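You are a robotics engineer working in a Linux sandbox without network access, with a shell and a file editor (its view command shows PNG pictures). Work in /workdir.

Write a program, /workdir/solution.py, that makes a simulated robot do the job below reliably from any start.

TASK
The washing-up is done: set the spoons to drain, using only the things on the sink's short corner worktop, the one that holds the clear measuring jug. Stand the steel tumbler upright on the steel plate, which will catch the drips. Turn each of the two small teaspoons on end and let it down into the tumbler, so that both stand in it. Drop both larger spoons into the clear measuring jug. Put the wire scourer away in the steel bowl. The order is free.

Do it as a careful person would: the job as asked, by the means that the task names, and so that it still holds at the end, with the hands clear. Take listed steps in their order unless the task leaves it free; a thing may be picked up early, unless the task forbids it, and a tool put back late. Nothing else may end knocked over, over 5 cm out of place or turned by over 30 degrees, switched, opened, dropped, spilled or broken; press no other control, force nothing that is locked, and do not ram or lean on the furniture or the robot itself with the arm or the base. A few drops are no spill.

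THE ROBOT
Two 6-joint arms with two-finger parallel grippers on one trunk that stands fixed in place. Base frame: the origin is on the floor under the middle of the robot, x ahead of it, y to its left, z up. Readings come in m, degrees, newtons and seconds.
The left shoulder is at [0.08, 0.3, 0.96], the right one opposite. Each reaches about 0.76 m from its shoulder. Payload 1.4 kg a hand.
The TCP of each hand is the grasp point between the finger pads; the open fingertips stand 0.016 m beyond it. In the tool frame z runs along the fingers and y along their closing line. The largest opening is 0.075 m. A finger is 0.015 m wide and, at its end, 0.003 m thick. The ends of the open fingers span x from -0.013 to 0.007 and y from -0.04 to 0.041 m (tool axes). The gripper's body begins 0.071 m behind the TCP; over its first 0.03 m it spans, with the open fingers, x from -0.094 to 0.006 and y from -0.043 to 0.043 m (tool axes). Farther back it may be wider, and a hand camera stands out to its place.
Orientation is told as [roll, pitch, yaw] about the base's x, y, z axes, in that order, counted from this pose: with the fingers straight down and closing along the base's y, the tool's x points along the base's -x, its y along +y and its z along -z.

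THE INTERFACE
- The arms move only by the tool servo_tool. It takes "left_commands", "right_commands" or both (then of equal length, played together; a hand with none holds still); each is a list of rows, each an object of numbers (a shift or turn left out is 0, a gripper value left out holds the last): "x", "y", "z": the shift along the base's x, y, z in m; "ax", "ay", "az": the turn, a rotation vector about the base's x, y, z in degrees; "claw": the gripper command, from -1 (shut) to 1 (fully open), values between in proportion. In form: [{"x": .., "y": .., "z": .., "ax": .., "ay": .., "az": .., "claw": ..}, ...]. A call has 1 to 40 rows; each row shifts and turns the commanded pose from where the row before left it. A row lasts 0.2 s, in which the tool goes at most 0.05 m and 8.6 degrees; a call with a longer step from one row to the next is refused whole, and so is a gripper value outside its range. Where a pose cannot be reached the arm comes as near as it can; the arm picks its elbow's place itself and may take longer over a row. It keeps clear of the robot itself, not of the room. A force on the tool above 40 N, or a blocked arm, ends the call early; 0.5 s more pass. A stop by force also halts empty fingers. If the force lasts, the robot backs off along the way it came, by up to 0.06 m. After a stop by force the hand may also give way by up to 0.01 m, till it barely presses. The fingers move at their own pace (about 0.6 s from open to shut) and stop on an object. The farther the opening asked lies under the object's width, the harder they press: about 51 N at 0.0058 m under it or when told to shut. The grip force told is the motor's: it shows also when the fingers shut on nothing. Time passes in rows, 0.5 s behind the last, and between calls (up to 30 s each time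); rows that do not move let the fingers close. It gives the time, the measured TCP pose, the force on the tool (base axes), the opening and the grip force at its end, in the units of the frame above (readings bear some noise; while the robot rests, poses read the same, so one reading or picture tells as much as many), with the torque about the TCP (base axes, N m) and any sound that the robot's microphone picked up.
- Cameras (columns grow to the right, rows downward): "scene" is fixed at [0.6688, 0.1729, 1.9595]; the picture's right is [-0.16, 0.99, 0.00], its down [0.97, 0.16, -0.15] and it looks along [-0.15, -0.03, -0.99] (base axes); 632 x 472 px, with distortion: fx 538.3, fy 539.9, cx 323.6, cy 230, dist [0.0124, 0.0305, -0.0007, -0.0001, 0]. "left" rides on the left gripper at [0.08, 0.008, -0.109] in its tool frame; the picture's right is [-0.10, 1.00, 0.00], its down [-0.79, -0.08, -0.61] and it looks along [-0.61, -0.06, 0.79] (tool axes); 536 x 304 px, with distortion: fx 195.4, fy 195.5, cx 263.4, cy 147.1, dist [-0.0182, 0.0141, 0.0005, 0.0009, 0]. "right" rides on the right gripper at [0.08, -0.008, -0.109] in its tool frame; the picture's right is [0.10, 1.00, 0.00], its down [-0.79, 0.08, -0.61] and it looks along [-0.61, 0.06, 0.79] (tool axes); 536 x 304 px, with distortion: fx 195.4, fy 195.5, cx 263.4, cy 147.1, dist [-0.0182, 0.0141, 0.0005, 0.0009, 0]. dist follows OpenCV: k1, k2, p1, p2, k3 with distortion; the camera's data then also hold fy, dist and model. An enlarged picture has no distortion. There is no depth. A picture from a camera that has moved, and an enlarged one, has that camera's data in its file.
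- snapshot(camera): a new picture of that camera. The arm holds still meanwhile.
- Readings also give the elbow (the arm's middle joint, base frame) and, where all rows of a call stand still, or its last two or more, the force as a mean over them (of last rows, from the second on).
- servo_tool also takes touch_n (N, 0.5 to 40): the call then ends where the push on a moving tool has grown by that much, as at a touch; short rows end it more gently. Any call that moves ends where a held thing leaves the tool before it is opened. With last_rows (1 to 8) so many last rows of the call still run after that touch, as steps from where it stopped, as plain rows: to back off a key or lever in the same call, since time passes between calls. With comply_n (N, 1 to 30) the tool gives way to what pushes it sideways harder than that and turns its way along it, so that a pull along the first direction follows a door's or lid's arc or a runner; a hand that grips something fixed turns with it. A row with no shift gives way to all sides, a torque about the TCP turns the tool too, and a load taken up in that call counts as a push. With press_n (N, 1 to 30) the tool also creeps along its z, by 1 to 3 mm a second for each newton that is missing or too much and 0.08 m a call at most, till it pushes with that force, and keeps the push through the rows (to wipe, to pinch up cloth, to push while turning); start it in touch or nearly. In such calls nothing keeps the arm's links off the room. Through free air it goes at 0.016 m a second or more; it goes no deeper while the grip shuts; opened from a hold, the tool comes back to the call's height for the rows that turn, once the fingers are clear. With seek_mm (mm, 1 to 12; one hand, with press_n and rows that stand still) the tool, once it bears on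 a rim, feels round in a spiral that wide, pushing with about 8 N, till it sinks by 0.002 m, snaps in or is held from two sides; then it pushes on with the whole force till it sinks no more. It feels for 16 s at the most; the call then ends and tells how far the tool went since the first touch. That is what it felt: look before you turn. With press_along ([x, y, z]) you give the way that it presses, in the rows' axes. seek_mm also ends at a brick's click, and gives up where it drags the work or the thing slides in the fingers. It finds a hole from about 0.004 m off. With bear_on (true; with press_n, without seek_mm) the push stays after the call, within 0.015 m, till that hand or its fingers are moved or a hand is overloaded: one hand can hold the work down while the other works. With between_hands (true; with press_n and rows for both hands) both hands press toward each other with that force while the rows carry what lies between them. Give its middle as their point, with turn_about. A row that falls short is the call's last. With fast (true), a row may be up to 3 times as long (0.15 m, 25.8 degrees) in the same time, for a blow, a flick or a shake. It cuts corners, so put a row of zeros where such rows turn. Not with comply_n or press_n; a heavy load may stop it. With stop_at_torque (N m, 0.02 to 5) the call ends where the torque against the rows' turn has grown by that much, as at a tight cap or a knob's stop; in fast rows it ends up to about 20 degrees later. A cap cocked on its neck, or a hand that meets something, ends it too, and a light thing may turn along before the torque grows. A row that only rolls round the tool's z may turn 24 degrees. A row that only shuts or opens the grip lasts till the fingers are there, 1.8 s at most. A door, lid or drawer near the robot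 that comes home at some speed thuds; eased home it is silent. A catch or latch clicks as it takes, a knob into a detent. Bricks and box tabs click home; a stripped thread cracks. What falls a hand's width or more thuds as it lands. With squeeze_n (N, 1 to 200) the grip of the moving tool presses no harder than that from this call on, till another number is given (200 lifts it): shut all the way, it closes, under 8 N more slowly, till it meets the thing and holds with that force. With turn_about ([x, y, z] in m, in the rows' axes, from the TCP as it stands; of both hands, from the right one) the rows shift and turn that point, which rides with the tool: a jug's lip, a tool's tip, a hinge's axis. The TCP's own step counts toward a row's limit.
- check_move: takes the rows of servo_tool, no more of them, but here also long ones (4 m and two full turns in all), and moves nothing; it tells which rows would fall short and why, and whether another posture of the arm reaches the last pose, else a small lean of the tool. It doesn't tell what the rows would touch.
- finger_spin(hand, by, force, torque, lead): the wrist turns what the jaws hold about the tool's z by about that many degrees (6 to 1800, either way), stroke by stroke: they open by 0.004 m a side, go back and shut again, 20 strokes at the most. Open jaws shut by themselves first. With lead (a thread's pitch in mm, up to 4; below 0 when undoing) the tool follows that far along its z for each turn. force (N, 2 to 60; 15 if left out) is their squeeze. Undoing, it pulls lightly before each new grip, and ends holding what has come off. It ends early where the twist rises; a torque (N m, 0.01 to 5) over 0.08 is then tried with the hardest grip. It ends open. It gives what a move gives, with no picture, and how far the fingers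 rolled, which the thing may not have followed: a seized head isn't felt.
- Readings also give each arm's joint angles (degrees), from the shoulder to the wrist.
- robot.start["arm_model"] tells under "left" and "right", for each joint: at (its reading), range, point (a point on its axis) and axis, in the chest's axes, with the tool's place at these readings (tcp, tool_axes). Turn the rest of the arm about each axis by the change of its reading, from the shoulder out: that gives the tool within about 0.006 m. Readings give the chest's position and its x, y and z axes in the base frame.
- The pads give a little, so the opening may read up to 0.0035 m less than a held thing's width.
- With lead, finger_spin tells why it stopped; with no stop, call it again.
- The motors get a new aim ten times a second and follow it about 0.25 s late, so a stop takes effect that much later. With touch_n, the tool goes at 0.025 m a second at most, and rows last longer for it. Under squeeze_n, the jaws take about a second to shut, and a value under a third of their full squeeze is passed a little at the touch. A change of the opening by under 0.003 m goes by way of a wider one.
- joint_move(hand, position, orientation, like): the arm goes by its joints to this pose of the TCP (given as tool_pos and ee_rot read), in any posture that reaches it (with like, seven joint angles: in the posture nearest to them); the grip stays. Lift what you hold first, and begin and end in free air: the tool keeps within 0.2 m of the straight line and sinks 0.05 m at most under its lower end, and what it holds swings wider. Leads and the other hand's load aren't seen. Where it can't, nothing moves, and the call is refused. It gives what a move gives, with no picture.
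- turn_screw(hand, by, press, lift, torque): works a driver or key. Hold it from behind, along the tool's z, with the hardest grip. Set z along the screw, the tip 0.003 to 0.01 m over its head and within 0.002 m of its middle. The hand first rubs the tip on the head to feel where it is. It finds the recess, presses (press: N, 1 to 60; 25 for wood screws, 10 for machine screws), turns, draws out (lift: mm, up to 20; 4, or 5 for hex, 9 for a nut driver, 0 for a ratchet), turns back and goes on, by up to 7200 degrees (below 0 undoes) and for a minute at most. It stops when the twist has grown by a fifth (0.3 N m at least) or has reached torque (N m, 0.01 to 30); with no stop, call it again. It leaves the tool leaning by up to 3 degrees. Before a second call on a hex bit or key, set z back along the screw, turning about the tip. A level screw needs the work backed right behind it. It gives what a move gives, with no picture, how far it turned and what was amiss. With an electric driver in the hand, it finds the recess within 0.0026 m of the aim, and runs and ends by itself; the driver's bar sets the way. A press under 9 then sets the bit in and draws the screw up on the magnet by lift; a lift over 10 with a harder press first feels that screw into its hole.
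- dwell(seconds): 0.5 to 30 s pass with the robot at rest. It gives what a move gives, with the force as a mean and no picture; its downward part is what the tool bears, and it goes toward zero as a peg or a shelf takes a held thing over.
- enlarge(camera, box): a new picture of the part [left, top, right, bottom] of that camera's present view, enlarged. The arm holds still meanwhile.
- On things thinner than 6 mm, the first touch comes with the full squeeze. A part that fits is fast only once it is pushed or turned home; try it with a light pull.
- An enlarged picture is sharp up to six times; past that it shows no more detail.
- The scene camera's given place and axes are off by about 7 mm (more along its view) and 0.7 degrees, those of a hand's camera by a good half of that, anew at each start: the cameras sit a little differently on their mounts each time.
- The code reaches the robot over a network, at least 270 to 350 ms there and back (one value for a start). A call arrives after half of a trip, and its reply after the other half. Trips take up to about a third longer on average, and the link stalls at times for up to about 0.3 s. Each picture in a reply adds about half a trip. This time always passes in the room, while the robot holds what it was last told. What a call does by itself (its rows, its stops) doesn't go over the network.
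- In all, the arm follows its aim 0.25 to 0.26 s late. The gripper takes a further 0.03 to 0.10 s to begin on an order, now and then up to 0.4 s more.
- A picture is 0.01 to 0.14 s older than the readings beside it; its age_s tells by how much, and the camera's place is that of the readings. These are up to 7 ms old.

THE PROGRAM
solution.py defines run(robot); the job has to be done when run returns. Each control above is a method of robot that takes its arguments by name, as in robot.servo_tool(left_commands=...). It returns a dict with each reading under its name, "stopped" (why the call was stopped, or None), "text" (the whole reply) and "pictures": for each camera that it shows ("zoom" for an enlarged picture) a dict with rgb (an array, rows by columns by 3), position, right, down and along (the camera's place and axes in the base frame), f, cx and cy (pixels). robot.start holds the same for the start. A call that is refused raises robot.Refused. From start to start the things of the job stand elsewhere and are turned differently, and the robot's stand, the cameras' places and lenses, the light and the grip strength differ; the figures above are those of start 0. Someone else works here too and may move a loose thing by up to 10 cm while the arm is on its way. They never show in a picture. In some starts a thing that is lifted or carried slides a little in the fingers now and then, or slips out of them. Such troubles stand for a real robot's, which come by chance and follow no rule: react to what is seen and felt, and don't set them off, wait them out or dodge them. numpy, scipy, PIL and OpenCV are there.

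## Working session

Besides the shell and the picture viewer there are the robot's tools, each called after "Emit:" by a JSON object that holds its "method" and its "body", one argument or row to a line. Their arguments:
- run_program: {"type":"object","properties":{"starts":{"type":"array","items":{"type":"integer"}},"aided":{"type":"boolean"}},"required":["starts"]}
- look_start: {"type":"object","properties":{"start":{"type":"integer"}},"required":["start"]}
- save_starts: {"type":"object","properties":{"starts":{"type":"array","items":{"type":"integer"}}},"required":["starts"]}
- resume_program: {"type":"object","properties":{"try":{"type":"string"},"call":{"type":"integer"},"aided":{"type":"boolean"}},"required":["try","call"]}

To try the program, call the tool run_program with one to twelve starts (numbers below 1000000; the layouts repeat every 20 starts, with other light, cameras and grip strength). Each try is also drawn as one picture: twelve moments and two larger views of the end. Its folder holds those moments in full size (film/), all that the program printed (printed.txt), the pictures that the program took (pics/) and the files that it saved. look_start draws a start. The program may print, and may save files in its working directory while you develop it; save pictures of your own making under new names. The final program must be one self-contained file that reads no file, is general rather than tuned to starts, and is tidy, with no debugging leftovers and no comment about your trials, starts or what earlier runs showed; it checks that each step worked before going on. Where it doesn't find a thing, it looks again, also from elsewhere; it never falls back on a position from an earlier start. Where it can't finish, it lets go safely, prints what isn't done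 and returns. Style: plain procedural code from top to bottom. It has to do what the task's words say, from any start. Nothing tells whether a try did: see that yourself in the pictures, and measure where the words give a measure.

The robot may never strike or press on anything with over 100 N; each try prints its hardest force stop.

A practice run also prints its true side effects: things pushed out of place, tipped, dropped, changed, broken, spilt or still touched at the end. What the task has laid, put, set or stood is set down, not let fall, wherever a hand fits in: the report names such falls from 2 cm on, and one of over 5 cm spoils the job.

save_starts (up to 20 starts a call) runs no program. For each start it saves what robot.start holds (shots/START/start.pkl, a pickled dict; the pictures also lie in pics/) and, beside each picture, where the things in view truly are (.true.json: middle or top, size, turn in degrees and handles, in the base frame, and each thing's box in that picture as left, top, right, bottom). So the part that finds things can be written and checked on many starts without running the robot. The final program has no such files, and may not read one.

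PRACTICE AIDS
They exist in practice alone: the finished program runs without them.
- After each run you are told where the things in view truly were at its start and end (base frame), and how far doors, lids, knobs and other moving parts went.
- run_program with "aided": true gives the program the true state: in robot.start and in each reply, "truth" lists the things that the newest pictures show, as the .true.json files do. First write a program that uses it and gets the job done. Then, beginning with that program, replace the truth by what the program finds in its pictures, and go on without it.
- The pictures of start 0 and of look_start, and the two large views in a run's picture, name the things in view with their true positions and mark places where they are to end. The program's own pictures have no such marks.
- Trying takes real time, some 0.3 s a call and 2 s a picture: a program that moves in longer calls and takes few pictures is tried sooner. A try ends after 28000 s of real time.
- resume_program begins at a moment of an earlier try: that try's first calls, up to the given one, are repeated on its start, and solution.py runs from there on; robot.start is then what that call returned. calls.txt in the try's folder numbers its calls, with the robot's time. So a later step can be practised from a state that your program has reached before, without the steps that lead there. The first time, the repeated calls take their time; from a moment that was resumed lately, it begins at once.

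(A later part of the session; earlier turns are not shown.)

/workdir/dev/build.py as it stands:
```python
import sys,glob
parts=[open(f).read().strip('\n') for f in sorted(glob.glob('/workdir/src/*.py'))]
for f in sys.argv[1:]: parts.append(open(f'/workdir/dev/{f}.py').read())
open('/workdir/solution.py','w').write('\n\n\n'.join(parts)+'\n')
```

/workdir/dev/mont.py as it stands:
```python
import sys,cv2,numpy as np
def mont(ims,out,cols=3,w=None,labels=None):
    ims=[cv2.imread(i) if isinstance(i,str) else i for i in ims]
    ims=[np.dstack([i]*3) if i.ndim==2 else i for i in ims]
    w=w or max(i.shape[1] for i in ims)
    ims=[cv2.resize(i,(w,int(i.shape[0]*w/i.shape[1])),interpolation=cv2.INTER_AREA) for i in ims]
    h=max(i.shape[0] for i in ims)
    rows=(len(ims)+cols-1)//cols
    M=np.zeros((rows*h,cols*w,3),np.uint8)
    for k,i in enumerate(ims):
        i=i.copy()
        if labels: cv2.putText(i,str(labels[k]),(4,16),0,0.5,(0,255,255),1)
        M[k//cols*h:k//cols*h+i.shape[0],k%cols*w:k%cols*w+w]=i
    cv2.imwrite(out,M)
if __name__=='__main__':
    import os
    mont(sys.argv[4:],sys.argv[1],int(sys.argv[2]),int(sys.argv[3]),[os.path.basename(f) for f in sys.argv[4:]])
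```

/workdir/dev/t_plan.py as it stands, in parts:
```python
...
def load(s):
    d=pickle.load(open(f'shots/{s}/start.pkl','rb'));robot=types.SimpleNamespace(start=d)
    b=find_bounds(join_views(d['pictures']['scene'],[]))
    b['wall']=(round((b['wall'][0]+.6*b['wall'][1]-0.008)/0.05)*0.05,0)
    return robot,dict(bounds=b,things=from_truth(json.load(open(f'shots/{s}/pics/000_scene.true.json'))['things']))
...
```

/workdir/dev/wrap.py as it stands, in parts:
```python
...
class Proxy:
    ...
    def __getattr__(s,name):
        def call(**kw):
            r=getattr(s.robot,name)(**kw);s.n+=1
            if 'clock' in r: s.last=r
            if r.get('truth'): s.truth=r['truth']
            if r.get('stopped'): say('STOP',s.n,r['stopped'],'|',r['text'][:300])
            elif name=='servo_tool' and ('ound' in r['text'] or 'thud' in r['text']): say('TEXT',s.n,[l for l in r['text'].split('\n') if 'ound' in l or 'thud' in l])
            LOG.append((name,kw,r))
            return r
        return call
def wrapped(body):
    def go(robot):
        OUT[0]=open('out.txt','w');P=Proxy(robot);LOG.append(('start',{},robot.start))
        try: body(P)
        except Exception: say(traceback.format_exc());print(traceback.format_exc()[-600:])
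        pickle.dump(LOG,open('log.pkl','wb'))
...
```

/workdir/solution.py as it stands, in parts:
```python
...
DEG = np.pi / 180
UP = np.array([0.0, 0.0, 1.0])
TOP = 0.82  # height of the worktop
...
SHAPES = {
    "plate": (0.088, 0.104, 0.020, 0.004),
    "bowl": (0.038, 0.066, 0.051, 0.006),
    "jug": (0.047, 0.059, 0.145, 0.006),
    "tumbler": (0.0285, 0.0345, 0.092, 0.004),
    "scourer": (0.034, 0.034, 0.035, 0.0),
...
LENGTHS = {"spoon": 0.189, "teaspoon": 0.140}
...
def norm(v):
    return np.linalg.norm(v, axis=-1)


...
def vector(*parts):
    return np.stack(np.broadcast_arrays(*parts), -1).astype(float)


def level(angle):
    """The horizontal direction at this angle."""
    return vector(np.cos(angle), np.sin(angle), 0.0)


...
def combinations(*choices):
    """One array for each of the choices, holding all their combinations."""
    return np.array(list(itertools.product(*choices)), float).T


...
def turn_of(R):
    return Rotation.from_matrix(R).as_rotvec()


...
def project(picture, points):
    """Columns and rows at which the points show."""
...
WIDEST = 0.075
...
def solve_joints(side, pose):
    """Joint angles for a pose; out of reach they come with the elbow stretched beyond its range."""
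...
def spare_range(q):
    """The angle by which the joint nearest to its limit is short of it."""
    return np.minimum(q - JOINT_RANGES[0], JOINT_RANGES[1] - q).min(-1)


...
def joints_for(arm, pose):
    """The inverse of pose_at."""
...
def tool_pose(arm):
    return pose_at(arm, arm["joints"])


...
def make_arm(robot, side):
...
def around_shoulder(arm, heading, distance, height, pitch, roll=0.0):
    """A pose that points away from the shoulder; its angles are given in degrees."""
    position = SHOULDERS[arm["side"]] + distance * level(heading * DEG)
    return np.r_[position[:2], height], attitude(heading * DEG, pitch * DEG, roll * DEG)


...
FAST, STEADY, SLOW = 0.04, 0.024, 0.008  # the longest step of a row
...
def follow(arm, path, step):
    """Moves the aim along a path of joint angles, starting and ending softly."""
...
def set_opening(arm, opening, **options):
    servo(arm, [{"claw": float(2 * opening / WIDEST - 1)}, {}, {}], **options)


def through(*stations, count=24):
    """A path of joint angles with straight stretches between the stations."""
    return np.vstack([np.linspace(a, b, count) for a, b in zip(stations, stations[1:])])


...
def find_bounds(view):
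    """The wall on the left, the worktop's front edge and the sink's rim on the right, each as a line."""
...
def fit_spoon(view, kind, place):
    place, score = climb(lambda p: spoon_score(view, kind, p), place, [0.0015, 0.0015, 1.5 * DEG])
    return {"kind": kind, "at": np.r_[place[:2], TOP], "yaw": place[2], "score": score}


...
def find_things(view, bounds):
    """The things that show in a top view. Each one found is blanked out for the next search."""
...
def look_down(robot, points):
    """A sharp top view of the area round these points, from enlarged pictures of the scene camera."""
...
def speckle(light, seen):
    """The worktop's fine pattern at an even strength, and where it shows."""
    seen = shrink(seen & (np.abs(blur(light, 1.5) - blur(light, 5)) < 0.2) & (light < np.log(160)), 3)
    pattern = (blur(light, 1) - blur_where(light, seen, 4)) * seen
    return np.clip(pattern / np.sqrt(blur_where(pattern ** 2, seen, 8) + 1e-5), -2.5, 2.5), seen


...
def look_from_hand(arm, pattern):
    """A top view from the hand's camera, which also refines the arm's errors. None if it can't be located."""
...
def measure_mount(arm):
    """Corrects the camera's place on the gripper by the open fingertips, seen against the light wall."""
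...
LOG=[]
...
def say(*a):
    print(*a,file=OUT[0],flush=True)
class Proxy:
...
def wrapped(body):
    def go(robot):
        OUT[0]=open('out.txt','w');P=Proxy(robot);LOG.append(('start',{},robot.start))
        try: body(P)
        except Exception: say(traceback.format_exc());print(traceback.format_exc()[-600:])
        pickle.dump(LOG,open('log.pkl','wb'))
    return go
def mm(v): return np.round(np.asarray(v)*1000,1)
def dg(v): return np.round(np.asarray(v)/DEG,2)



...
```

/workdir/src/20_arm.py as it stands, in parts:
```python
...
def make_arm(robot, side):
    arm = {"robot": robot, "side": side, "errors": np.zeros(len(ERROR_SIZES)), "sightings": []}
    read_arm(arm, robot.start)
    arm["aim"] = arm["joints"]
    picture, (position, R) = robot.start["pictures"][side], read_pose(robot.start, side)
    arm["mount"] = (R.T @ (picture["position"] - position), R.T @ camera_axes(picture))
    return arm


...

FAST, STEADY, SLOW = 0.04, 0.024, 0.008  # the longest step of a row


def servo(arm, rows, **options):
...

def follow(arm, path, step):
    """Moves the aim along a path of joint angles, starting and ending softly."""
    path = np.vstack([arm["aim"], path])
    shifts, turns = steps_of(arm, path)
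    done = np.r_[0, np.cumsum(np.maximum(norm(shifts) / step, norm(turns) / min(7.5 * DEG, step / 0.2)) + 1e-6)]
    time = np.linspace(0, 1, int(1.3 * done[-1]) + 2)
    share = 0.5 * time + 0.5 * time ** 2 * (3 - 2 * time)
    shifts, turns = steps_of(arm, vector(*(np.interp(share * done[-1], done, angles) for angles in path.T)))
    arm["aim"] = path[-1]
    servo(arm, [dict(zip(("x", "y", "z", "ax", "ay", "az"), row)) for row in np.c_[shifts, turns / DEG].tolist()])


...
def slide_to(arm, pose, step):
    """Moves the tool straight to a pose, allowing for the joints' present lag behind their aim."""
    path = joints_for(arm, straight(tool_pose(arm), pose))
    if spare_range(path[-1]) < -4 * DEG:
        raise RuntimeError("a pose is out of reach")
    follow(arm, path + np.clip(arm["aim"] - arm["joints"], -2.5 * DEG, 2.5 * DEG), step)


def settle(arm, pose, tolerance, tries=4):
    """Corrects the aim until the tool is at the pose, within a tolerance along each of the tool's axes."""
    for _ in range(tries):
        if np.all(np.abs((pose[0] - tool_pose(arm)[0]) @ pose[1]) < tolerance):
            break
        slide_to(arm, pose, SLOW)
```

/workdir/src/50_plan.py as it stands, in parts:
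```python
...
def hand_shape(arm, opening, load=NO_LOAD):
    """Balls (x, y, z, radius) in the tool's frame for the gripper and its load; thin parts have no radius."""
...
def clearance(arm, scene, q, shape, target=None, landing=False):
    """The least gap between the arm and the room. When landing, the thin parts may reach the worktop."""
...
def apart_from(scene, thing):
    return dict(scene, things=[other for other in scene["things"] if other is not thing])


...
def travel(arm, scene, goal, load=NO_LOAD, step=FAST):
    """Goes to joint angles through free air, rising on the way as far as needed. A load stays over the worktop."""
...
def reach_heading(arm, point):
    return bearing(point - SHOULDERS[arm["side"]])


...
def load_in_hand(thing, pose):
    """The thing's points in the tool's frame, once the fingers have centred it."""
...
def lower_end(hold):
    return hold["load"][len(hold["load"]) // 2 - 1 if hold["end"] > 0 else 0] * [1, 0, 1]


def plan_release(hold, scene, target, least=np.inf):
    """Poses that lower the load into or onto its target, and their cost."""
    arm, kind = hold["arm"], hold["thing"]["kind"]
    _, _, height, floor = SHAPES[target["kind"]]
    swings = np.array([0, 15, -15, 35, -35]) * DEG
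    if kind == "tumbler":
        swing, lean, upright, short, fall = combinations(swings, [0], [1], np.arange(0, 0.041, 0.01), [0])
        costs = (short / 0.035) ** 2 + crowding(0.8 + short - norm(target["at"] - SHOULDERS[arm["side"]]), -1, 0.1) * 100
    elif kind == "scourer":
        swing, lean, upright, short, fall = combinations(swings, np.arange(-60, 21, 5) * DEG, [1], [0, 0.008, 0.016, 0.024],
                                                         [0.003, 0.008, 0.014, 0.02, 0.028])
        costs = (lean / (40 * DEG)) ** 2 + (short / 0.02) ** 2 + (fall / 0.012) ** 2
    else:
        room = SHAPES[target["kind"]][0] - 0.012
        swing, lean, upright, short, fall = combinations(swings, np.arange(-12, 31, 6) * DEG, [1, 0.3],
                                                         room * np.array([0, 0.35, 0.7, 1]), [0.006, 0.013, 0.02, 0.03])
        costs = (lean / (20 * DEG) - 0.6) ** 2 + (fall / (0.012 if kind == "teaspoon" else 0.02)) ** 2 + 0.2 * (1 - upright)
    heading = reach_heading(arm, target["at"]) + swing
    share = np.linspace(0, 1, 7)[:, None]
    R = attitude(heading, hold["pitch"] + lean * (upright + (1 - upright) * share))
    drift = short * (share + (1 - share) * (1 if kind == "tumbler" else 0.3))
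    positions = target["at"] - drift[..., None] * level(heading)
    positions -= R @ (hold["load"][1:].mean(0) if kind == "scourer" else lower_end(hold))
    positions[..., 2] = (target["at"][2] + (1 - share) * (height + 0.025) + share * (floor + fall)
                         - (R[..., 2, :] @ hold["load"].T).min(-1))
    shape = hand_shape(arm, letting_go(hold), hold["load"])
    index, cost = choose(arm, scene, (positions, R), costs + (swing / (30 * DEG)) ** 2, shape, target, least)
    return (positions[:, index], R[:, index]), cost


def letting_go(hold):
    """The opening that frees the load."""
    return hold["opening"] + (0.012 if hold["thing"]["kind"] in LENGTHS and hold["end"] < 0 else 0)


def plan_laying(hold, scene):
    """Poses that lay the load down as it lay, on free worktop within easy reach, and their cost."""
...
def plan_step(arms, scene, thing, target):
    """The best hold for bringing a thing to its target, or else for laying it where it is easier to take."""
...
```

```bash
cd /workdir; cat > src/60_job.py <<'E'
# ---------------------------------------------------------------- the steps

WORKTOP = vector(np.arange(0.22, 0.92, 0.02)[:, None], np.arange(-0.18, 0.66, 0.02), TOP)
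# Poses as heading, distance from the shoulder, height, pitch and roll.
PARKING = {"left": (-68, 0.22, 1.03, 75), "right": (-30, 0.22, 1.03, 75)}
FACING_WALL = {"left": [(-10, 0.5, 1.14, 0), (0, 0.5, 1.16, -5)], "right": [(35, 0.5, 1.14, 0), (25, 0.5, 1.16, -5)]}
OVERLOOKS = {"left": [(-25, 0.6, 1.06, 45, 90), (-10, 0.66, 1.08, 30, -90), (-10, 0.45, 1.0, 60, -40),
                      (-30, 0.42, 0.99, 75, 90), (-20, 0.36, 0.98, 45, 0), (-5, 0.36, 0.99, 85, 0)],
             "right": [(25, 0.62, 1.07, 40, 90), (30, 0.55, 1.03, 55, 0), (35, 0.42, 0.99, 75, -60), (30, 0.45, 0.99, 70, 40)]}
TARGETS = {"scourer": "bowl", "tumbler": "plate", "spoon": "jug", "teaspoon": "tumbler"}
GRIPPED_WIDTHS = {"scourer": (0.03, 0.0742), "tumbler": (0.052, 0.072), "spoon": (0.001, 0.043), "teaspoon": (0.0006, 0.033)}


def parked(arm):
    return solve_joints(arm["side"], around_shoulder(arm, *PARKING[arm["side"]]))


def clear_the_view(arm):
    """Raises the hand from where it starts and draws it back from the worktop."""
    position, R = tool_pose(arm)
    follow(arm, through(arm["aim"], joints_for(arm, (position + 0.08 * UP, R)), parked(arm)), FAST)


def calibrate(arm, scene):
    """Measures the camera's mount and then the arm's errors, from poses above the worktop."""
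    for place in FACING_WALL[arm["side"]]:
        travel(arm, scene, joints_for(arm, around_shoulder(arm, *place)))
        if measure_mount(arm):
            break
    for place in OVERLOOKS[arm["side"]]:
        goal = joints_for(arm, around_shoulder(arm, *place))
        if clearance(arm, scene, goal, hand_shape(arm, WIDEST)) > 0.025:
            travel(arm, scene, goal)
            look_from_hand(arm, scene["pattern"])
    if len(arm["sightings"]) < 2:
        raise RuntimeError(f"the {arm['side']} hand's camera could not be located")


def survey(robot):
    view = look_down(robot, WORKTOP)
    bounds = find_bounds(view)
    things = [thing for thing in find_things(view, bounds) if thing["score"] > (0.45 if thing["kind"] in LENGTHS else 0.3)]
    return {"bounds": bounds, "things": things, "pattern": speckle(view["light"], view["seen"])[0], "view": view}


def take(hold, scene):
    """Grips the thing and lifts it."""
    arm, thing = hold["arm"], hold["thing"]
    travel(arm, scene, joints_for(arm, hold["above"]))
    view = look_from_hand(arm, scene["pattern"])
    trace("above", hold, view)
    if hold["opening"] < WIDEST:
        set_opening(arm, hold["opening"])
    position, R = hold["grasp"]
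    for short, step, tolerance in ((0.05, STEADY, 0.004), (0.035, SLOW, (0.004, 0.001, 0.01)), (0.012, SLOW, (0.004, 0.0015, 0.01)), (0, SLOW, (0.004, 0.003, 0.0012))):
        slide_to(arm, (position - short * R[:, 2], R), step)
        settle(arm, (position - short * R[:, 2], R), tolerance)
        trace("approach", hold, (position - short * R[:, 2], R))
    set_opening(arm, 0)
    trace("closed", hold, hold["grasp"])
    narrowest, widest = GRIPPED_WIDTHS[thing["kind"]]
    if not narrowest < arm["opening"] < widest:
        raise RuntimeError(f"the fingers did not close on the {thing['kind']}")
    hold["load"] = load_in_hand(thing, tool_pose(arm))
    position, R = tool_pose(arm)
    slide_to(arm, (position + 0.035 * UP - 0.012 * level(reach_heading(arm, position)), R), SLOW)
    trace("lifted", hold, None)


def withdraw(arm, scene):
    """Draws the open fingers back along themselves, and upward."""
    position, R = tool_pose(arm)
    behind, rise = combinations((0.06, 0.04, 0.02, 0), (0.01, 0.03, 0.06))
    ends = position - behind[:, None] * R[:, 2] + rise[:, None] * UP
    costs = np.abs(behind - 0.06) * 50 + rise * 10 + np.where(spare_range(joints_for(arm, (ends, R[None]))) < -3 * DEG, 9, 0)
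    slide_to(arm, (ends[np.argmin(costs)], R), 1.5 * SLOW)


def put(hold, scene):
    """Carries the load to its target, or to a free place, lowers it and lets go."""
    arm, target = hold["arm"], hold["target"]
    (positions, R), cost = plan_release(hold, scene, target) if target else plan_laying(hold, scene)
    if cost == np.inf:
        raise RuntimeError("the load can't be put down as it is held")
    travel(arm, scene, joints_for(arm, (positions[0], R[0])), hold["load"], STEADY)
    settle(arm, (positions[0], R[0]), 0.003)
    trace("entry", hold, (positions[0], R[0]))
    for index in np.unique(np.rint(np.array([0.35, 0.8, 1]) * (len(R) - 1))).astype(int):
        slide_to(arm, (positions[index], R[index]), SLOW)
        trace("lower", hold, (positions[index], R[index]))
    settle(arm, (positions[-1], R[-1]), 0.002, 2)
    trace("down", hold, (positions[-1], R[-1]))
    set_opening(arm, letting_go(hold))
    trace("open", hold, None)
    withdraw(arm, scene)
    set_opening(arm, WIDEST)
E
cat > dev/e5.py <<'E'
def tr(robot,kind):
    return [(mm(u['centre']),u['yaw'],u['tilt']) for u in robot.truth if 'centre' in u and u['name'].split()[-1]==kind]
def trace(tag,hold,x):
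    arm=hold['arm'];robot=arm['robot'];p,R=tool_pose(arm);kind=hold['thing']['kind'];s=''
    if tag=='above':
        s=f"seen {x is not None} "
        if x is not None and kind in LENGTHS:
            t=hold['thing'];f=fit_spoon(x,kind,np.r_[t['at'][:2],t['yaw']]);s+=f"{f['score']:.2f} {mm(f['at']-t['at'])} {dg(f['yaw']-t['yaw'])}"
    elif x is not None: s=f"err {mm(p-x[0])} {dg(turn_of(R@x[1].T))}"
    if tag in('closed','lifted','entry','down','open'):
        if tag in ('closed','entry','down'): robot.snapshot(camera=arm['side'])
        c=np.clip(project(robot.start['pictures']['scene'],p),[60,45],[572,427])
        if tag!='lifted':
            robot.enlarge(camera='scene',box=[int(v) for v in np.r_[c-[60,45],c+[60,45]]]);LOG[-1]=(tag,)+LOG[-1][1:]
            if robot.truth:
                c=[u for u in robot.truth if 'centre' in u and u['name'].split()[-1]==kind]
                if c:
                    u=min(c,key=lambda u:norm(np.array(u['centre'])-p));s+=f" truth-in-hand {mm((np.array(u['centre'])-p)@R)} tilt {u['tilt']} yaw {u['yaw']} z {u['foot_top_z']}"
    say(' ',tag,s,'w',round(arm['opening'],4),'F',robot.last[arm['side']+'_ft_force'],'n',robot.n,'t',robot.last['clock'])
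def body(robot):
    arms=[make_arm(robot,'left'),make_arm(robot,'right')]
    for a in arms: clear_the_view(a)
    scene=survey(robot);say([(t['kind'],mm(t['at'][:2]),round(t['score'],2)) for t in scene['things']])
    calibrate(arms[0],scene);say('errors',len(arms[0]['sightings']),dg(arms[0]['errors'][:7]),mm(arms[0]['errors'][7:10]),mm(arms[0]['errors'][13:16]))
    get=lambda k:[t for t in scene['things'] if t['kind']==k]
    for kind,tk in TARGETS.items():
        for t in get(kind):
            tg=get(tk)[0];t0=_time.time();h=plan_step(arms if kind=='scourer' else arms[:1],scene,t,tg)
            if h is None: say(kind,'no plan');continue
            arm=h['arm']
            if not arm['sightings']:
                travel(arms[0],scene,parked(arms[0]));calibrate(arm,scene);h=plan_step([arm],scene,t,tg)
            say(kind,arm['side'],f"cost {h['cost']:.1f}/{h['total']:.1f} beta {h['pitch']/DEG:.0f} end {h['end']} lever {norm(lower_end(h)):.3f}",h['target'] is None,'%.1fs'%(_time.time()-t0))
            try:
                take(h,scene);put(h,apart_from(scene,t))
                if kind=='tumbler':
                    p,R=h['released'];t['at']=p+R@lower_end(h)
                else: scene=apart_from(scene,t);tg['spoons']=kind in LENGTHS
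            except RuntimeError as e:
                say('FAIL',e);set_opening(arm,h['opening']);withdraw(arm,scene);set_opening(arm,WIDEST)
            if arm is arms[1]: travel(arm,scene,parked(arm))
    travel(arms[0],scene,parked(arms[0]))
    look_down(robot,WORKTOP)
run=wrapped(body)
E
sed -i 's/^    set_opening(arm, letting_go(hold))/    hold["released"] = tool_pose(arm)\n&/' src/60_job.py
python3 dev/build.py wrap e5; python3 -c "import ast;ast.parse(open('solution.py').read())"
```

```text
(no output)
```

Emit:
{"method": "run_program", "body": {
  "starts": [1],
  "aided": true
}}

```text
start 1: the program ran to its end; ended at 291 s after 160 calls; force stops 0; side effects: none; picture: runs/008_start1/film.png
truly, at the start (base frame, m): steel tumbler middle [0.459, 0.498, 0.866], turned 44.0 degrees; steel dinner plate middle [0.74, 0.415, 0.83], turned 8.0 degrees; teaspoon middle [0.339, 0.461, 0.827], turned 130.0 degrees; tumbler top [0.459, 0.498, 0.824], turned 44.0 degrees; teaspoon middle [0.386, 0.357, 0.827], turned -8.0 degrees; spoon middle [0.411, 0.258, 0.829], turned -2.0 degrees; measuring jug middle [0.63, 0.173, 0.892], turned -175.0 degrees; spoon middle [0.387, 0.154, 0.829], turned 171.0 degrees; steel scourer middle [0.39, -0.011, 0.837], turned -66.0 degrees; used steel bowl middle [0.569, 0.0, 0.845], turned 102.0 degrees; sink unit cupboard door middle [0.324, 0.268, 0.47], turned to 0.0 degrees (shut 0.0, open 94.0); plug middle [0.819, -0.263, 0.836], turned -90.0 degrees; tap lever middle [0.825, -0.42, 0.892], turned to 0.0 degrees (shut 0.0, open 40.0)
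truly, at the end (base frame, m): steel tumbler middle [0.745, 0.418, 0.87], turned -4.0 degrees; steel dinner plate middle [0.74, 0.415, 0.83], turned 8.0 degrees; teaspoon middle [0.321, 0.453, 0.827], turned 132.0 degrees; tumbler top [0.745, 0.418, 0.828], turned -4.0 degrees; teaspoon middle [0.763, 0.419, 0.895], turned 13.0 degrees; spoon middle [0.397, 0.259, 0.829], turned -3.0 degrees; measuring jug middle [0.63, 0.173, 0.892], turned -175.0 degrees; spoon middle [0.665, 0.163, 0.909], turned 155.0 degrees; steel scourer middle [0.577, -0.007, 0.841], turned -51.0 degrees; used steel bowl middle [0.569, 0.0, 0.845], turned 101.0 degrees
truly, parts that move: sink unit cupboard door turns from 0 (shut) to 94 (open) degrees: 0 at the start, 0 to 0 on the way, 0 at the end; tap lever turns from 0 (shut) to 40 (open) degrees: 0 at the start, 0 to 0 on the way, 0 at the end; tap spout turns from 0 (shut) to 60 (open) degrees: 0 at the start, 0 to 0 on the way, 0 at the end
```

```bash
cd /workdir; cat runs/008_start1/out.txt; cat > dev/show.py <<'E'
import sys,pickle;sys.path.insert(0,'/workdir/dev')
from mont import mont
import numpy as np
L=pickle.load(open(sys.argv[1]+'/log.pkl','rb'))
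sel=sys.argv[2].split(',');ims=[];lab=[]
for i,(n,kw,r) in enumerate(L):
    if r.get('pictures') and n!='start' and (n in sel or str(i) in sel or (n=='snapshot' and kw['camera'] in sel)):
        ims.append(np.uint8(255*(list(r['pictures'].values())[0]['rgb'][...,::-1]/255.)**0.7));lab.append(f'{i} {n}')
mont(ims,'/workdir/view/a.png',int(sys.argv[3]),int(sys.argv[4]),lab);print(lab)
E
python3 dev/show.py runs/008_start1 closed,entry,down,open 4 380
```

```text
[('plate', array([750.7, 411.4]), 0.79), ('bowl', array([573.9,  -1.3]), 0.68), ('jug', array([650.5, 172.9]), 0.43), ('scourer', array([397.1, -11.4]), 0.54), ('tumbler', array([471.7, 496.4]), 0.61), ('spoon', array([395. , 154.9]), 0.84), ('teaspoon', array([396. , 357.1]), 0.83), ('teaspoon', array([350. , 461.6]), 0.82), ('spoon', array([422.3, 258. ]), 0.72)]
errors 6 [-0.72  0.19  0.08 -0.8   1.61 -2.14  0.49] [ 0.7  0.  -1.4] [6.  1.3 2. ]
scourer left cost 0.0/2.8 beta 80 end -1 lever 0.021 False 1.3s
  above seen True  w 0.0754 F [-7.2, 5.9, -1.3] n 25 t 66.4
  approach err [-0.9  0.5 -4.2] [ 0.26  0.22 -0.11] w 0.0754 F [5.5, -3.3, 2.4] n 27 t 71.0
  approach err [-0.3  0.4  2.2] [ 0.2   0.15 -0.12] w 0.0754 F [-1.7, 2.1, 0.8] n 28 t 72.2
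  approach err [ 0.8 -1.1  0.5] [-0.23 -0.28 -0.12] w 0.0754 F [0.1, -0.1, 2.0] n 29 t 74.0
  approach err [-0.9  0.2  0.2] [-0.1  -0.14  0.28] w 0.0754 F [0.2, 0.4, 1.5] n 30 t 75.2
  closed err [-0.3  0.6  0.2] [-0.17 -0.07  0.26] truth-in-hand [ 1.4 -4.7  2.3] tilt 1 yaw -66.0 z [0.82, 0.856] w 0.0377 F [1.1, -0.4, 2.1] n 33 t 76.8
  lifted  w 0.0365 F [2.3, -1.2, -1.6] n 34 t 79.9
  entry err [ 1.9 -1.5  0.7] [-0.27 -0.46 -0.01] truth-in-hand [ 3.6 -3.8  0.6] tilt 25 yaw -56.0 z [0.881, 0.954] w 0.0365 F [2.4, -1.5, 2.3] n 38 t 85.3
  lower err [ -2.1   1.6 -11.1] [0.59 0.87 0.  ] w 0.0365 F [-9.2, 5.8, -1.5] n 39 t 87.8
  lower err [1.8 1.  2.1] [-0.18 -0.17  0.14] w 0.0365 F [7.1, -4.5, -0.4] n 40 t 89.2
  lower err [0.8 0.  5.5] [-0.18 -0.17 -0.06] w 0.0365 F [0.6, 0.0, 0.7] n 41 t 90.4
  down err [0.3 0.1 0.4] [-0.23 -0.25 -0.06] truth-in-hand [ 2.8 -1.8  0.8] tilt 25 yaw -56.0 z [0.825, 0.897] w 0.0365 F [4.1, -1.8, 2.0] n 44 t 91.4
  open  truth-in-hand [ 3.5 -3.6 23.9] tilt 0 yaw -51.0 z [0.824, 0.859] w 0.0745 F [2.5, -1.1, 0.8] n 46 t 93.9
tumbler left cost 1.0/1.0 beta 25 end -1 lever 0.073 False 0.2s
  above seen False  w 0.0745 F [-1.0, 0.0, 2.5] n 50 t 103.8
  approach err [ 1.   0.7 -0.2] [ 0.01 -0.03 -0.06] w 0.0745 F [-3.3, -1.4, 1.1] n 52 t 107.0
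  approach err [-0.9  0.2  0.3] [-0.   -0.14  0.07] w 0.0745 F [-3.2, -1.3, 0.9] n 53 t 108.4
  approach err [ 0.2 -0.7  0.2] [-0.04 -0.11  0.08] w 0.0745 F [-3.3, -1.9, 0.7] n 54 t 110.0
  approach err [ 0.5 -0.6  0.5] [-0.14 -0.2   0.02] w 0.0745 F [-3.3, -1.6, 1.0] n 55 t 111.3
  closed err [1.2 0.6 1.5] [ 0.11 -0.19 -0.11] truth-in-hand [29.3  9.   2.8] tilt 1 yaw 42.0 z [0.82, 0.914] w 0.0651 F [-3.7, -1.5, -0.3] n 58 t 113.0
  lifted  w 0.0651 F [-0.4, 0.3, -3.9] n 59 t 116.0
  entry err [0.8 0.5 2.1] [ 0.18 -0.13 -0.18] truth-in-hand [33.8  7.4  0.8] tilt 1 yaw -4.0 z [0.864, 0.959] w 0.0651 F [3.8, 1.1, 0.3] n 63 t 124.6
  lower err [ 1.  -0.1  4. ] [ 0.17 -0.54 -0.17] w 0.0651 F [0.7, -0.3, 1.3] n 64 t 126.9
  lower err [-0.2 -0.9 -0.2] [ 0.09  0.06 -0.16] w 0.0651 F [-9.8, -2.2, 0.8] n 65 t 128.5
  lower err [ 0.6 -0.3  2.2] [ 0.09 -0.04 -0.16] w 0.0651 F [1.1, 0.2, 0.6] n 66 t 129.7
  down err [2.1 0.5 2. ] [ 0.12 -1.14 -0.05] truth-in-hand [32.6  5.5  0.1] tilt 2 yaw -4.0 z [0.823, 0.918] w 0.0651 F [-5.6, -0.5, 0.4] n 70 t 131.7
  open  truth-in-hand [31.2  7.5  1.1] tilt 0 yaw -4.0 z [0.824, 0.916] w 0.0752 F [-2.0, 0.7, 1.0] n 72 t 134.1
spoon left cost 0.7/2.2 beta -10 end 1 lever 0.137 False 5.0s
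  above seen True 0.26 [ 1.5 -0.4  0. ] -0.75 w 0.0752 F [-0.8, 1.4, 1.3] n 76 t 148.1
  approach err [ 1.7 -0.5  0.8] [-0.31 -0.17  0.02] w 0.0304 F [0.9, 0.7, 2.1] n 78 t 153.1
  approach err [-0.8 -0.5  0.1] [ 0.19 -0.18 -0.09] w 0.0304 F [0.4, 0.5, 1.6] n 79 t 154.5
  approach err [ 0.1 -0.7  0.1] [-0.09 -0.12  0.06] w 0.0304 F [0.1, 0.0, 1.8] n 80 t 156.1
  approach err [-1.   0.1 -0.2] [0.27 0.21 0.11] w 0.0304 F [-1.6, -0.6, 3.0] n 81 t 157.3
  closed err [-0.5  0.9 -0.1] [0.45 0.08 0.14] truth-in-hand [49.6 -2.9 -0.1] tilt 3 yaw 171.0 z [0.819, 0.839] w 0.0096 F [-0.1, -0.6, 2.5] n 84 t 158.9
  lifted  w 0.0096 F [3.8, -0.2, -2.1] n 85 t 161.9
  entry err [-0.2  0.1 -2.1] [0.37 0.22 0.1 ] truth-in-hand [43.4 -3.3 -5.6] tilt 72 yaw 152.0 z [0.985, 1.171] w 0.0096 F [-6.9, 0.3, -1.9] n 89 t 170.3
  lower err [1.4 0.2 8. ] [ 0.05 -1.3  -0.26] w 0.0096 F [2.2, -0.5, 1.8] n 90 t 173.6
  lower err [-0.6  0.2  1.8] [ 0.06 -0.19  0.2 ] w 0.0096 F [-0.1, 0.1, 1.2] n 91 t 177.2
  lower err [ 0.7  0.6 -1.6] [-0.01 -0.13  0.2 ] w 0.0095 F [-0.6, -0.4, 2.4] n 92 t 179.0
  down err [ 0.7  0.6 -1.6] [-0.01 -0.13  0.2 ] truth-in-hand [42.9 -3.6 -6.1] tilt 72 yaw 153.0 z [0.842, 1.028] w 0.0095 F [-0.6, -0.4, 2.4] n 94 t 179.0
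  open  truth-in-hand [67.3 -2.6  7.6] tilt 66 yaw 155.0 z [0.818, 1.0] w 0.0304 F [-1.9, 0.3, 0.8] n 96 t 181.4
spoon left cost 0.9/1.3 beta -20 end -1 lever 0.164 False 3.1s
  above seen True 0.65 [5.2 0.  0. ] -0.38 w 0.0749 F [-2.8, 0.5, 0.7] n 100 t 193.4
  approach err [ 1.5 -0.7  2.5] [-0.05 -0.45  0.19] w 0.0588 F [-3.7, 0.3, 0.4] n 102 t 198.5
  approach err [ 0.5  0.4 -1.1] [ 0.08 -0.05  0.02] w 0.0588 F [-6.1, 0.3, -0.8] n 103 t 199.9
  approach err [-0.9  0.2  1.1] [ 0.1   0.25 -0.08] w 0.0588 F [-1.0, 0.4, 0.8] n 104 t 201.5
  approach err [ 0.1 -0.4 -0.6] [ 0.09  0.15 -0.08] w 0.0588 F [-3.1, 0.1, 1.2] n 105 t 202.9
  closed err [ 1.4 -0.9 -0.3] [ 0.07 -0.15 -0.08] truth-in-hand [ 80.3  -0.7 -16.7] tilt 2 yaw -3.0 z [0.819, 0.839] w 0.0367 F [-0.1, 0.1, 1.8] n 108 t 204.7
  lifted  w 0.0367 F [5.2, -0.7, -1.7] n 109 t 207.8
FAIL there is no free way
teaspoon left cost 0.5/0.8 beta 0 end -1 lever 0.115 False 4.0s
  above seen True 0.76 [1.5 0.  0. ] -0.38 w 0.0745 F [-9.2, -2.1, -1.9] n 114 t 219.1
  approach err [2.2 0.1 2.4] [ 0.04 -0.18  0.03] w 0.0487 F [0.4, -0.5, 2.4] n 116 t 224.2
  approach err [ 0.6 -0.5  1. ] [ 0.02 -0.28  0.03] w 0.0487 F [-1.7, 0.2, 2.9] n 117 t 225.6
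  approach err [ 0.  -0.1  0. ] [-0.08  0.25  0.03] w 0.0487 F [-0.5, 0.3, 0.1] n 118 t 227.2
  approach err [0.4 0.1 1. ] [-0.08  0.25  0.03] w 0.0485 F [2.2, -0.3, 3.4] n 119 t 228.3
  closed err [1.1 1.  0.8] [ 0.42 -0.34 -0.26] truth-in-hand [55.5 -3.  10. ] tilt 0 yaw -7.0 z [0.82, 0.834] w 0.0274 F [1.0, 0.6, 3.4] n 122 t 229.9
  lifted  w 0.0274 F [5.1, 0.4, -2.0] n 123 t 233.0
  entry err [ 0.6 -0.2 -2.2] [ 0.06  0.2  -0.34] truth-in-hand [49.4  3.   1.1] tilt 77 yaw 12.0 z [0.938, 1.077] w 0.0274 F [-11.8, -2.6, -2.4] n 127 t 240.5
  lower err [ 2.1  0.7 -8.2] [-0.06  0.5   0.17] w 0.0274 F [13.2, 2.3, 1.8] n 128 t 243.3
  lower err [0.9 0.  8.9] [-0.13 -0.8   0.27] w 0.0274 F [4.0, 1.4, 1.2] n 129 t 245.7
  lower err [-1.   0.3  7.2] [-0.18 -0.4   0.18] w 0.0274 F [-8.2, -1.5, 1.4] n 130 t 247.7
  down err [-0.3 -0.4 -1.2] [-0.09 -0.    0.17] truth-in-hand [50.3  5.   1.3] tilt 78 yaw 13.0 z [0.831, 0.971] w 0.0274 F [-0.3, 0.1, 1.1] n 133 t 248.9
  open  truth-in-hand [53.2  5.6 15.6] tilt 54 yaw 13.0 z [0.834, 0.956] w 0.0611 F [-4.2, -1.4, 0.5] n 135 t 251.4
teaspoon left cost 1.1/1.7 beta 0 end 1 lever 0.098 False 2.1s
  above seen True 0.77 [ 1.5 -1.1  0. ] 0.38 w 0.0748 F [-1.1, -0.8, 0.2] n 139 t 263.6
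  approach err [-0.6 -0.7  1.1] [-0.07 -0.18  0.12] w 0.0274 F [-2.6, -1.7, 1.7] n 141 t 268.6
  approach err [-0.4 -0.  -0.2] [-0.17  0.13 -0.19] w 0.0274 F [0.5, 0.3, 1.8] n 142 t 270.0
  approach err [-0.   0.6 -0.9] [ 0.09 -0.05  0.02] w 0.0274 F [2.2, 0.5, 0.6] n 143 t 271.6
  approach err [0.2 0.2 1.2] [ 0.03  0.03 -0.08] w 0.0274 F [-0.2, 0.8, 3.3] n 145 t 273.8
  closed err [1.3 1.  1. ] [ 0.21 -0.21 -0.18] truth-in-hand [34.5 -9.2 10.5] tilt 1 yaw 130.0 z [0.82, 0.835] w 0.0073 F [-0.3, 0.3, 3.1] n 148 t 275.4
  lifted  w 0.0073 F [0.0, 0.7, -2.1] n 149 t 278.5
FAIL there is no free way
['33 closed', '38 entry', '44 down', '46 open', '58 closed', '63 entry', '70 down', '72 open', '84 closed', '89 entry', '94 down', '96 open', '108 closed', '122 closed', '127 entry', '133 down', '135 open', '148 closed']
```

View /workdir/view/a.png

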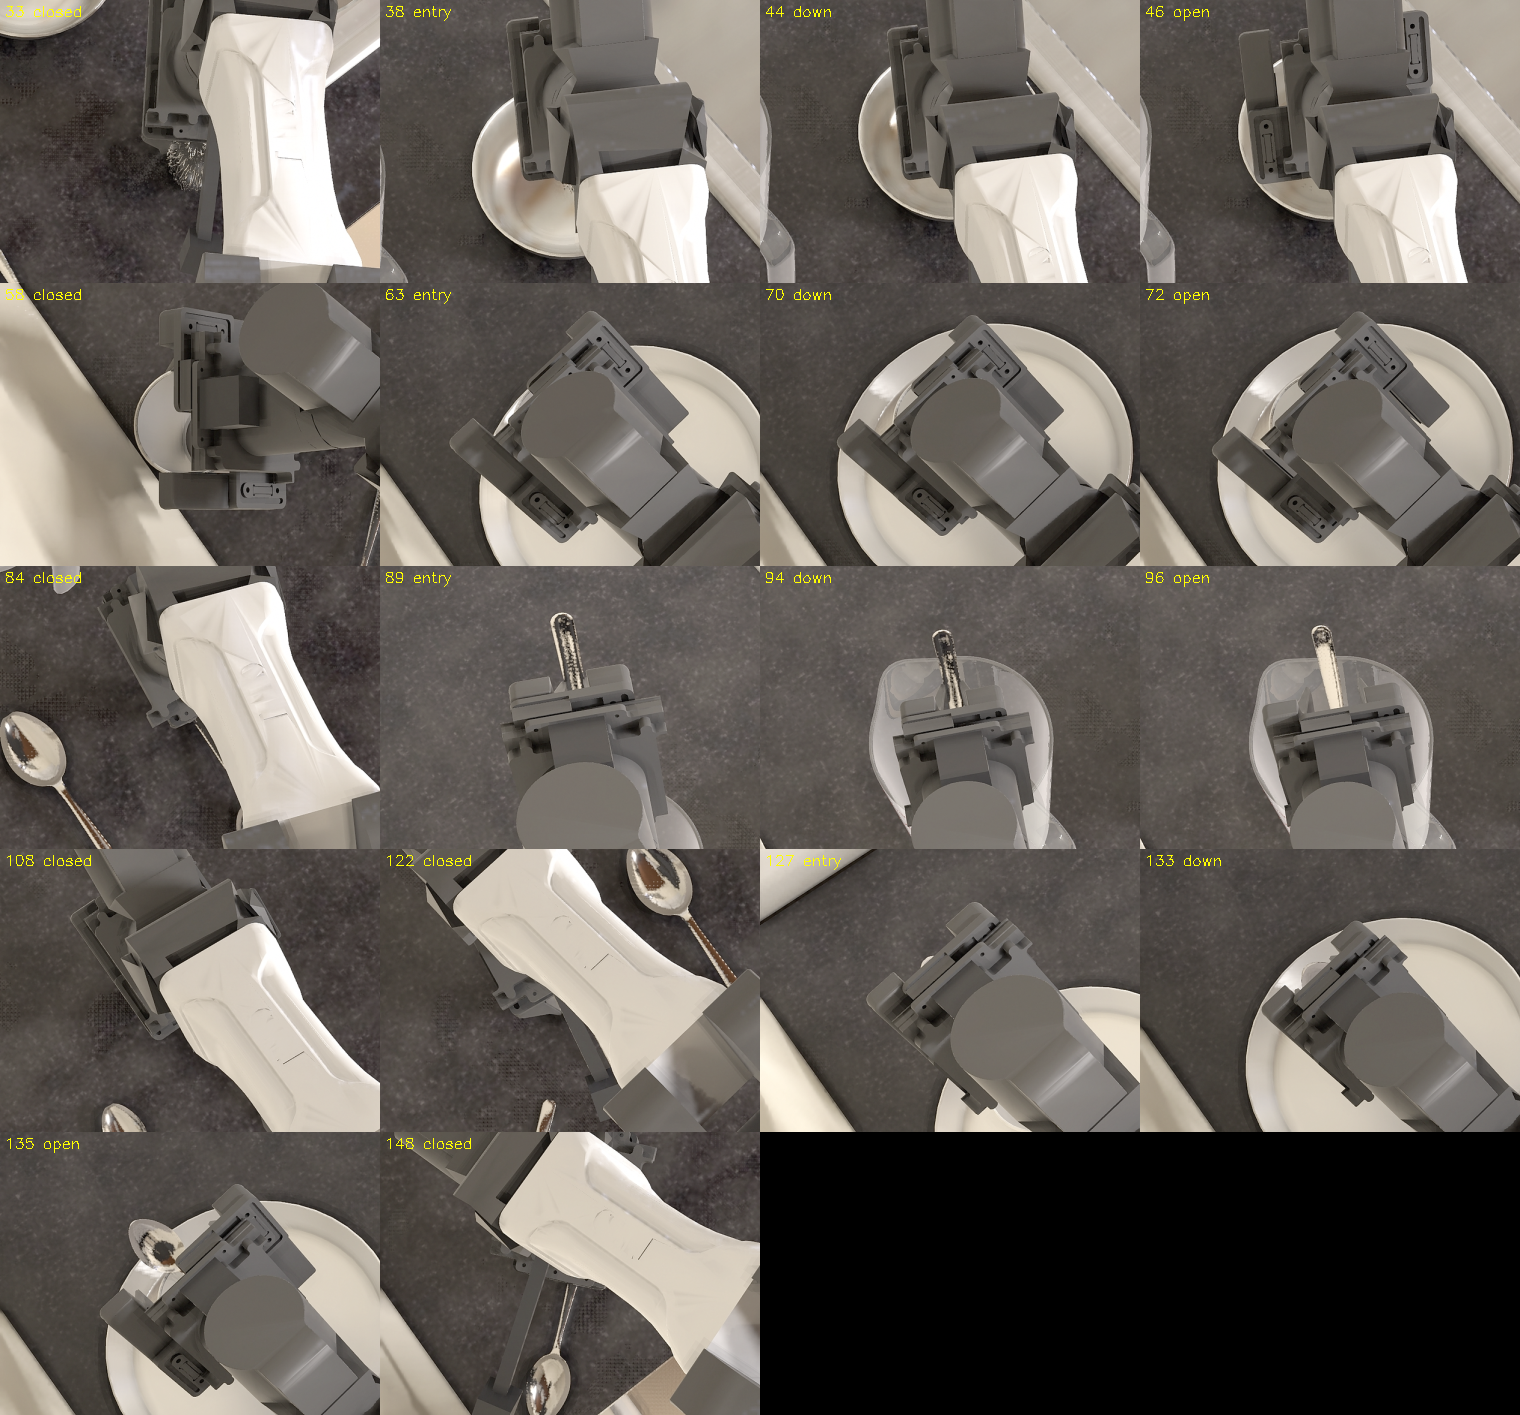

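```bash
cd /workdir; python3 - <<'E'
s=open('src/20_arm.py').read()
s=s.replace('''    follow(arm, path + np.clip(arm["aim"] - arm["joints"], -2.5 * DEG, 2.5 * DEG), step)
''','''    lag = arm["aim"] - arm["joints"] - arm["friction"] + friction_along(path)
    follow(arm, path + np.clip(lag, -2.5 * DEG, 2.5 * DEG), step)
    arm["friction"] = friction_along(path)
''')
s=s.replace('''def follow(arm''','''def friction_along(path):
    """By how much the joints trail their aim at the end of a path."""
    return FRICTION * np.clip((path[-1] - path[len(path) // 2]) / (0.2 * DEG), -1, 1)


def follow(arm''')
s=s.replace('''    arm["aim"] = path[-1]
''','''    arm["aim"], arm["friction"] = path[-1], friction_along(path)
''')
s=s.replace('''            arm["aim"] = arm["joints"]
''','''            arm["aim"], arm["friction"] = arm["joints"], 0
''')
s=s.replace('''    arm["aim"] = arm["joints"]
    picture''','''    arm["aim"], arm["friction"] = arm["joints"], 0
    picture''')
s=s.replace('''# the longest step of a row
''','''# the longest step of a row
FRICTION = np.array([0.15, 0.7, 0.3, 0.3, 0.25, 0.25]) * DEG
''')
s=s.replace("allowing for the joints' present lag behind their aim","allowing for the joints' lag behind their aim")
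open('src/20_arm.py','w').write(s)
s=open('src/50_plan.py').read()
s=s.replace("(1 - share) * (height + 0.025)",'(1 - share) * (height + (0.055 if target.get("spoons") else 0.025))')
open('src/50_plan.py','w').write(s)
s=open('dev/wrap.py').read()
s=s.replace("            if r.get('truth'): s.truth=r['truth']\n","""            if r.get('truth'):
                s.truth=r['truth']
                for u in s.truth:
                    k=u['name'].split()[-1]
                    if 'centre' in u and (k in SHAPES or k in LENGTHS):
                        c=np.array(u['centre']);old=s.known.setdefault(k,[])
                        hand=min(norm(np.array(s.last[a+'_tool_pos'])-c) for a in('left','right'))
                        if not any(norm(c-o)<0.012 for o in old):
                            if len(old)>=(2 if k in LENGTHS else 1) and (hand>0.1 or k!=s.busy): say('MOVED',k,mm(c),'tilt',u['tilt'],'from',mm(min(old,key=lambda o:norm(c-o))),'hand',round(hand,3),'n',s.n,'t',s.last['clock'])
                            old.append(c)
""").replace("s.n=0;","s.n=0;s.known={};s.busy=None;")
s=s.replace("elif name=='servo_tool' and ('ound' in r['text'] or 'thud' in r['text']): say('TEXT',s.n,[l for l in r['text'].split('\\n') if 'ound' in l or 'thud' in l])","elif name=='servo_tool' and (r.get('sound') or 'thud' in r['text']): say('TEXT',s.n,r.get('sound'),r['text'][-200:])")
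open('dev/wrap.py','w').write(s)
s=open('dev/e5.py').read()
s=s.replace("    if tag=='above':\n","    robot.busy=kind\n    if tag=='above':\n        robot.snapshot(camera='scene')\n")
s=s.replace("if tag in ('closed','entry','down'): robot.snapshot(camera=arm['side'])","if tag in ('entry','down'): robot.snapshot(camera=arm['side'])")
s=s.replace("""        if tag!='lifted':
            robot.enlarge(camera='scene',box=[int(v) for v in np.r_[c-[60,45],c+[60,45]]]);LOG[-1]=(tag,)+LOG[-1][1:]""","""        if tag in('closed','entry'):
            robot.snapshot(camera='scene');LOG[-1]=(tag,)+LOG[-1][1:]""")
open('dev/e5.py','w').write(s)
E
python3 dev/build.py wrap e5; python3 -c "import ast;ast.parse(open('solution.py').read())"
```

```text
(no output)
```

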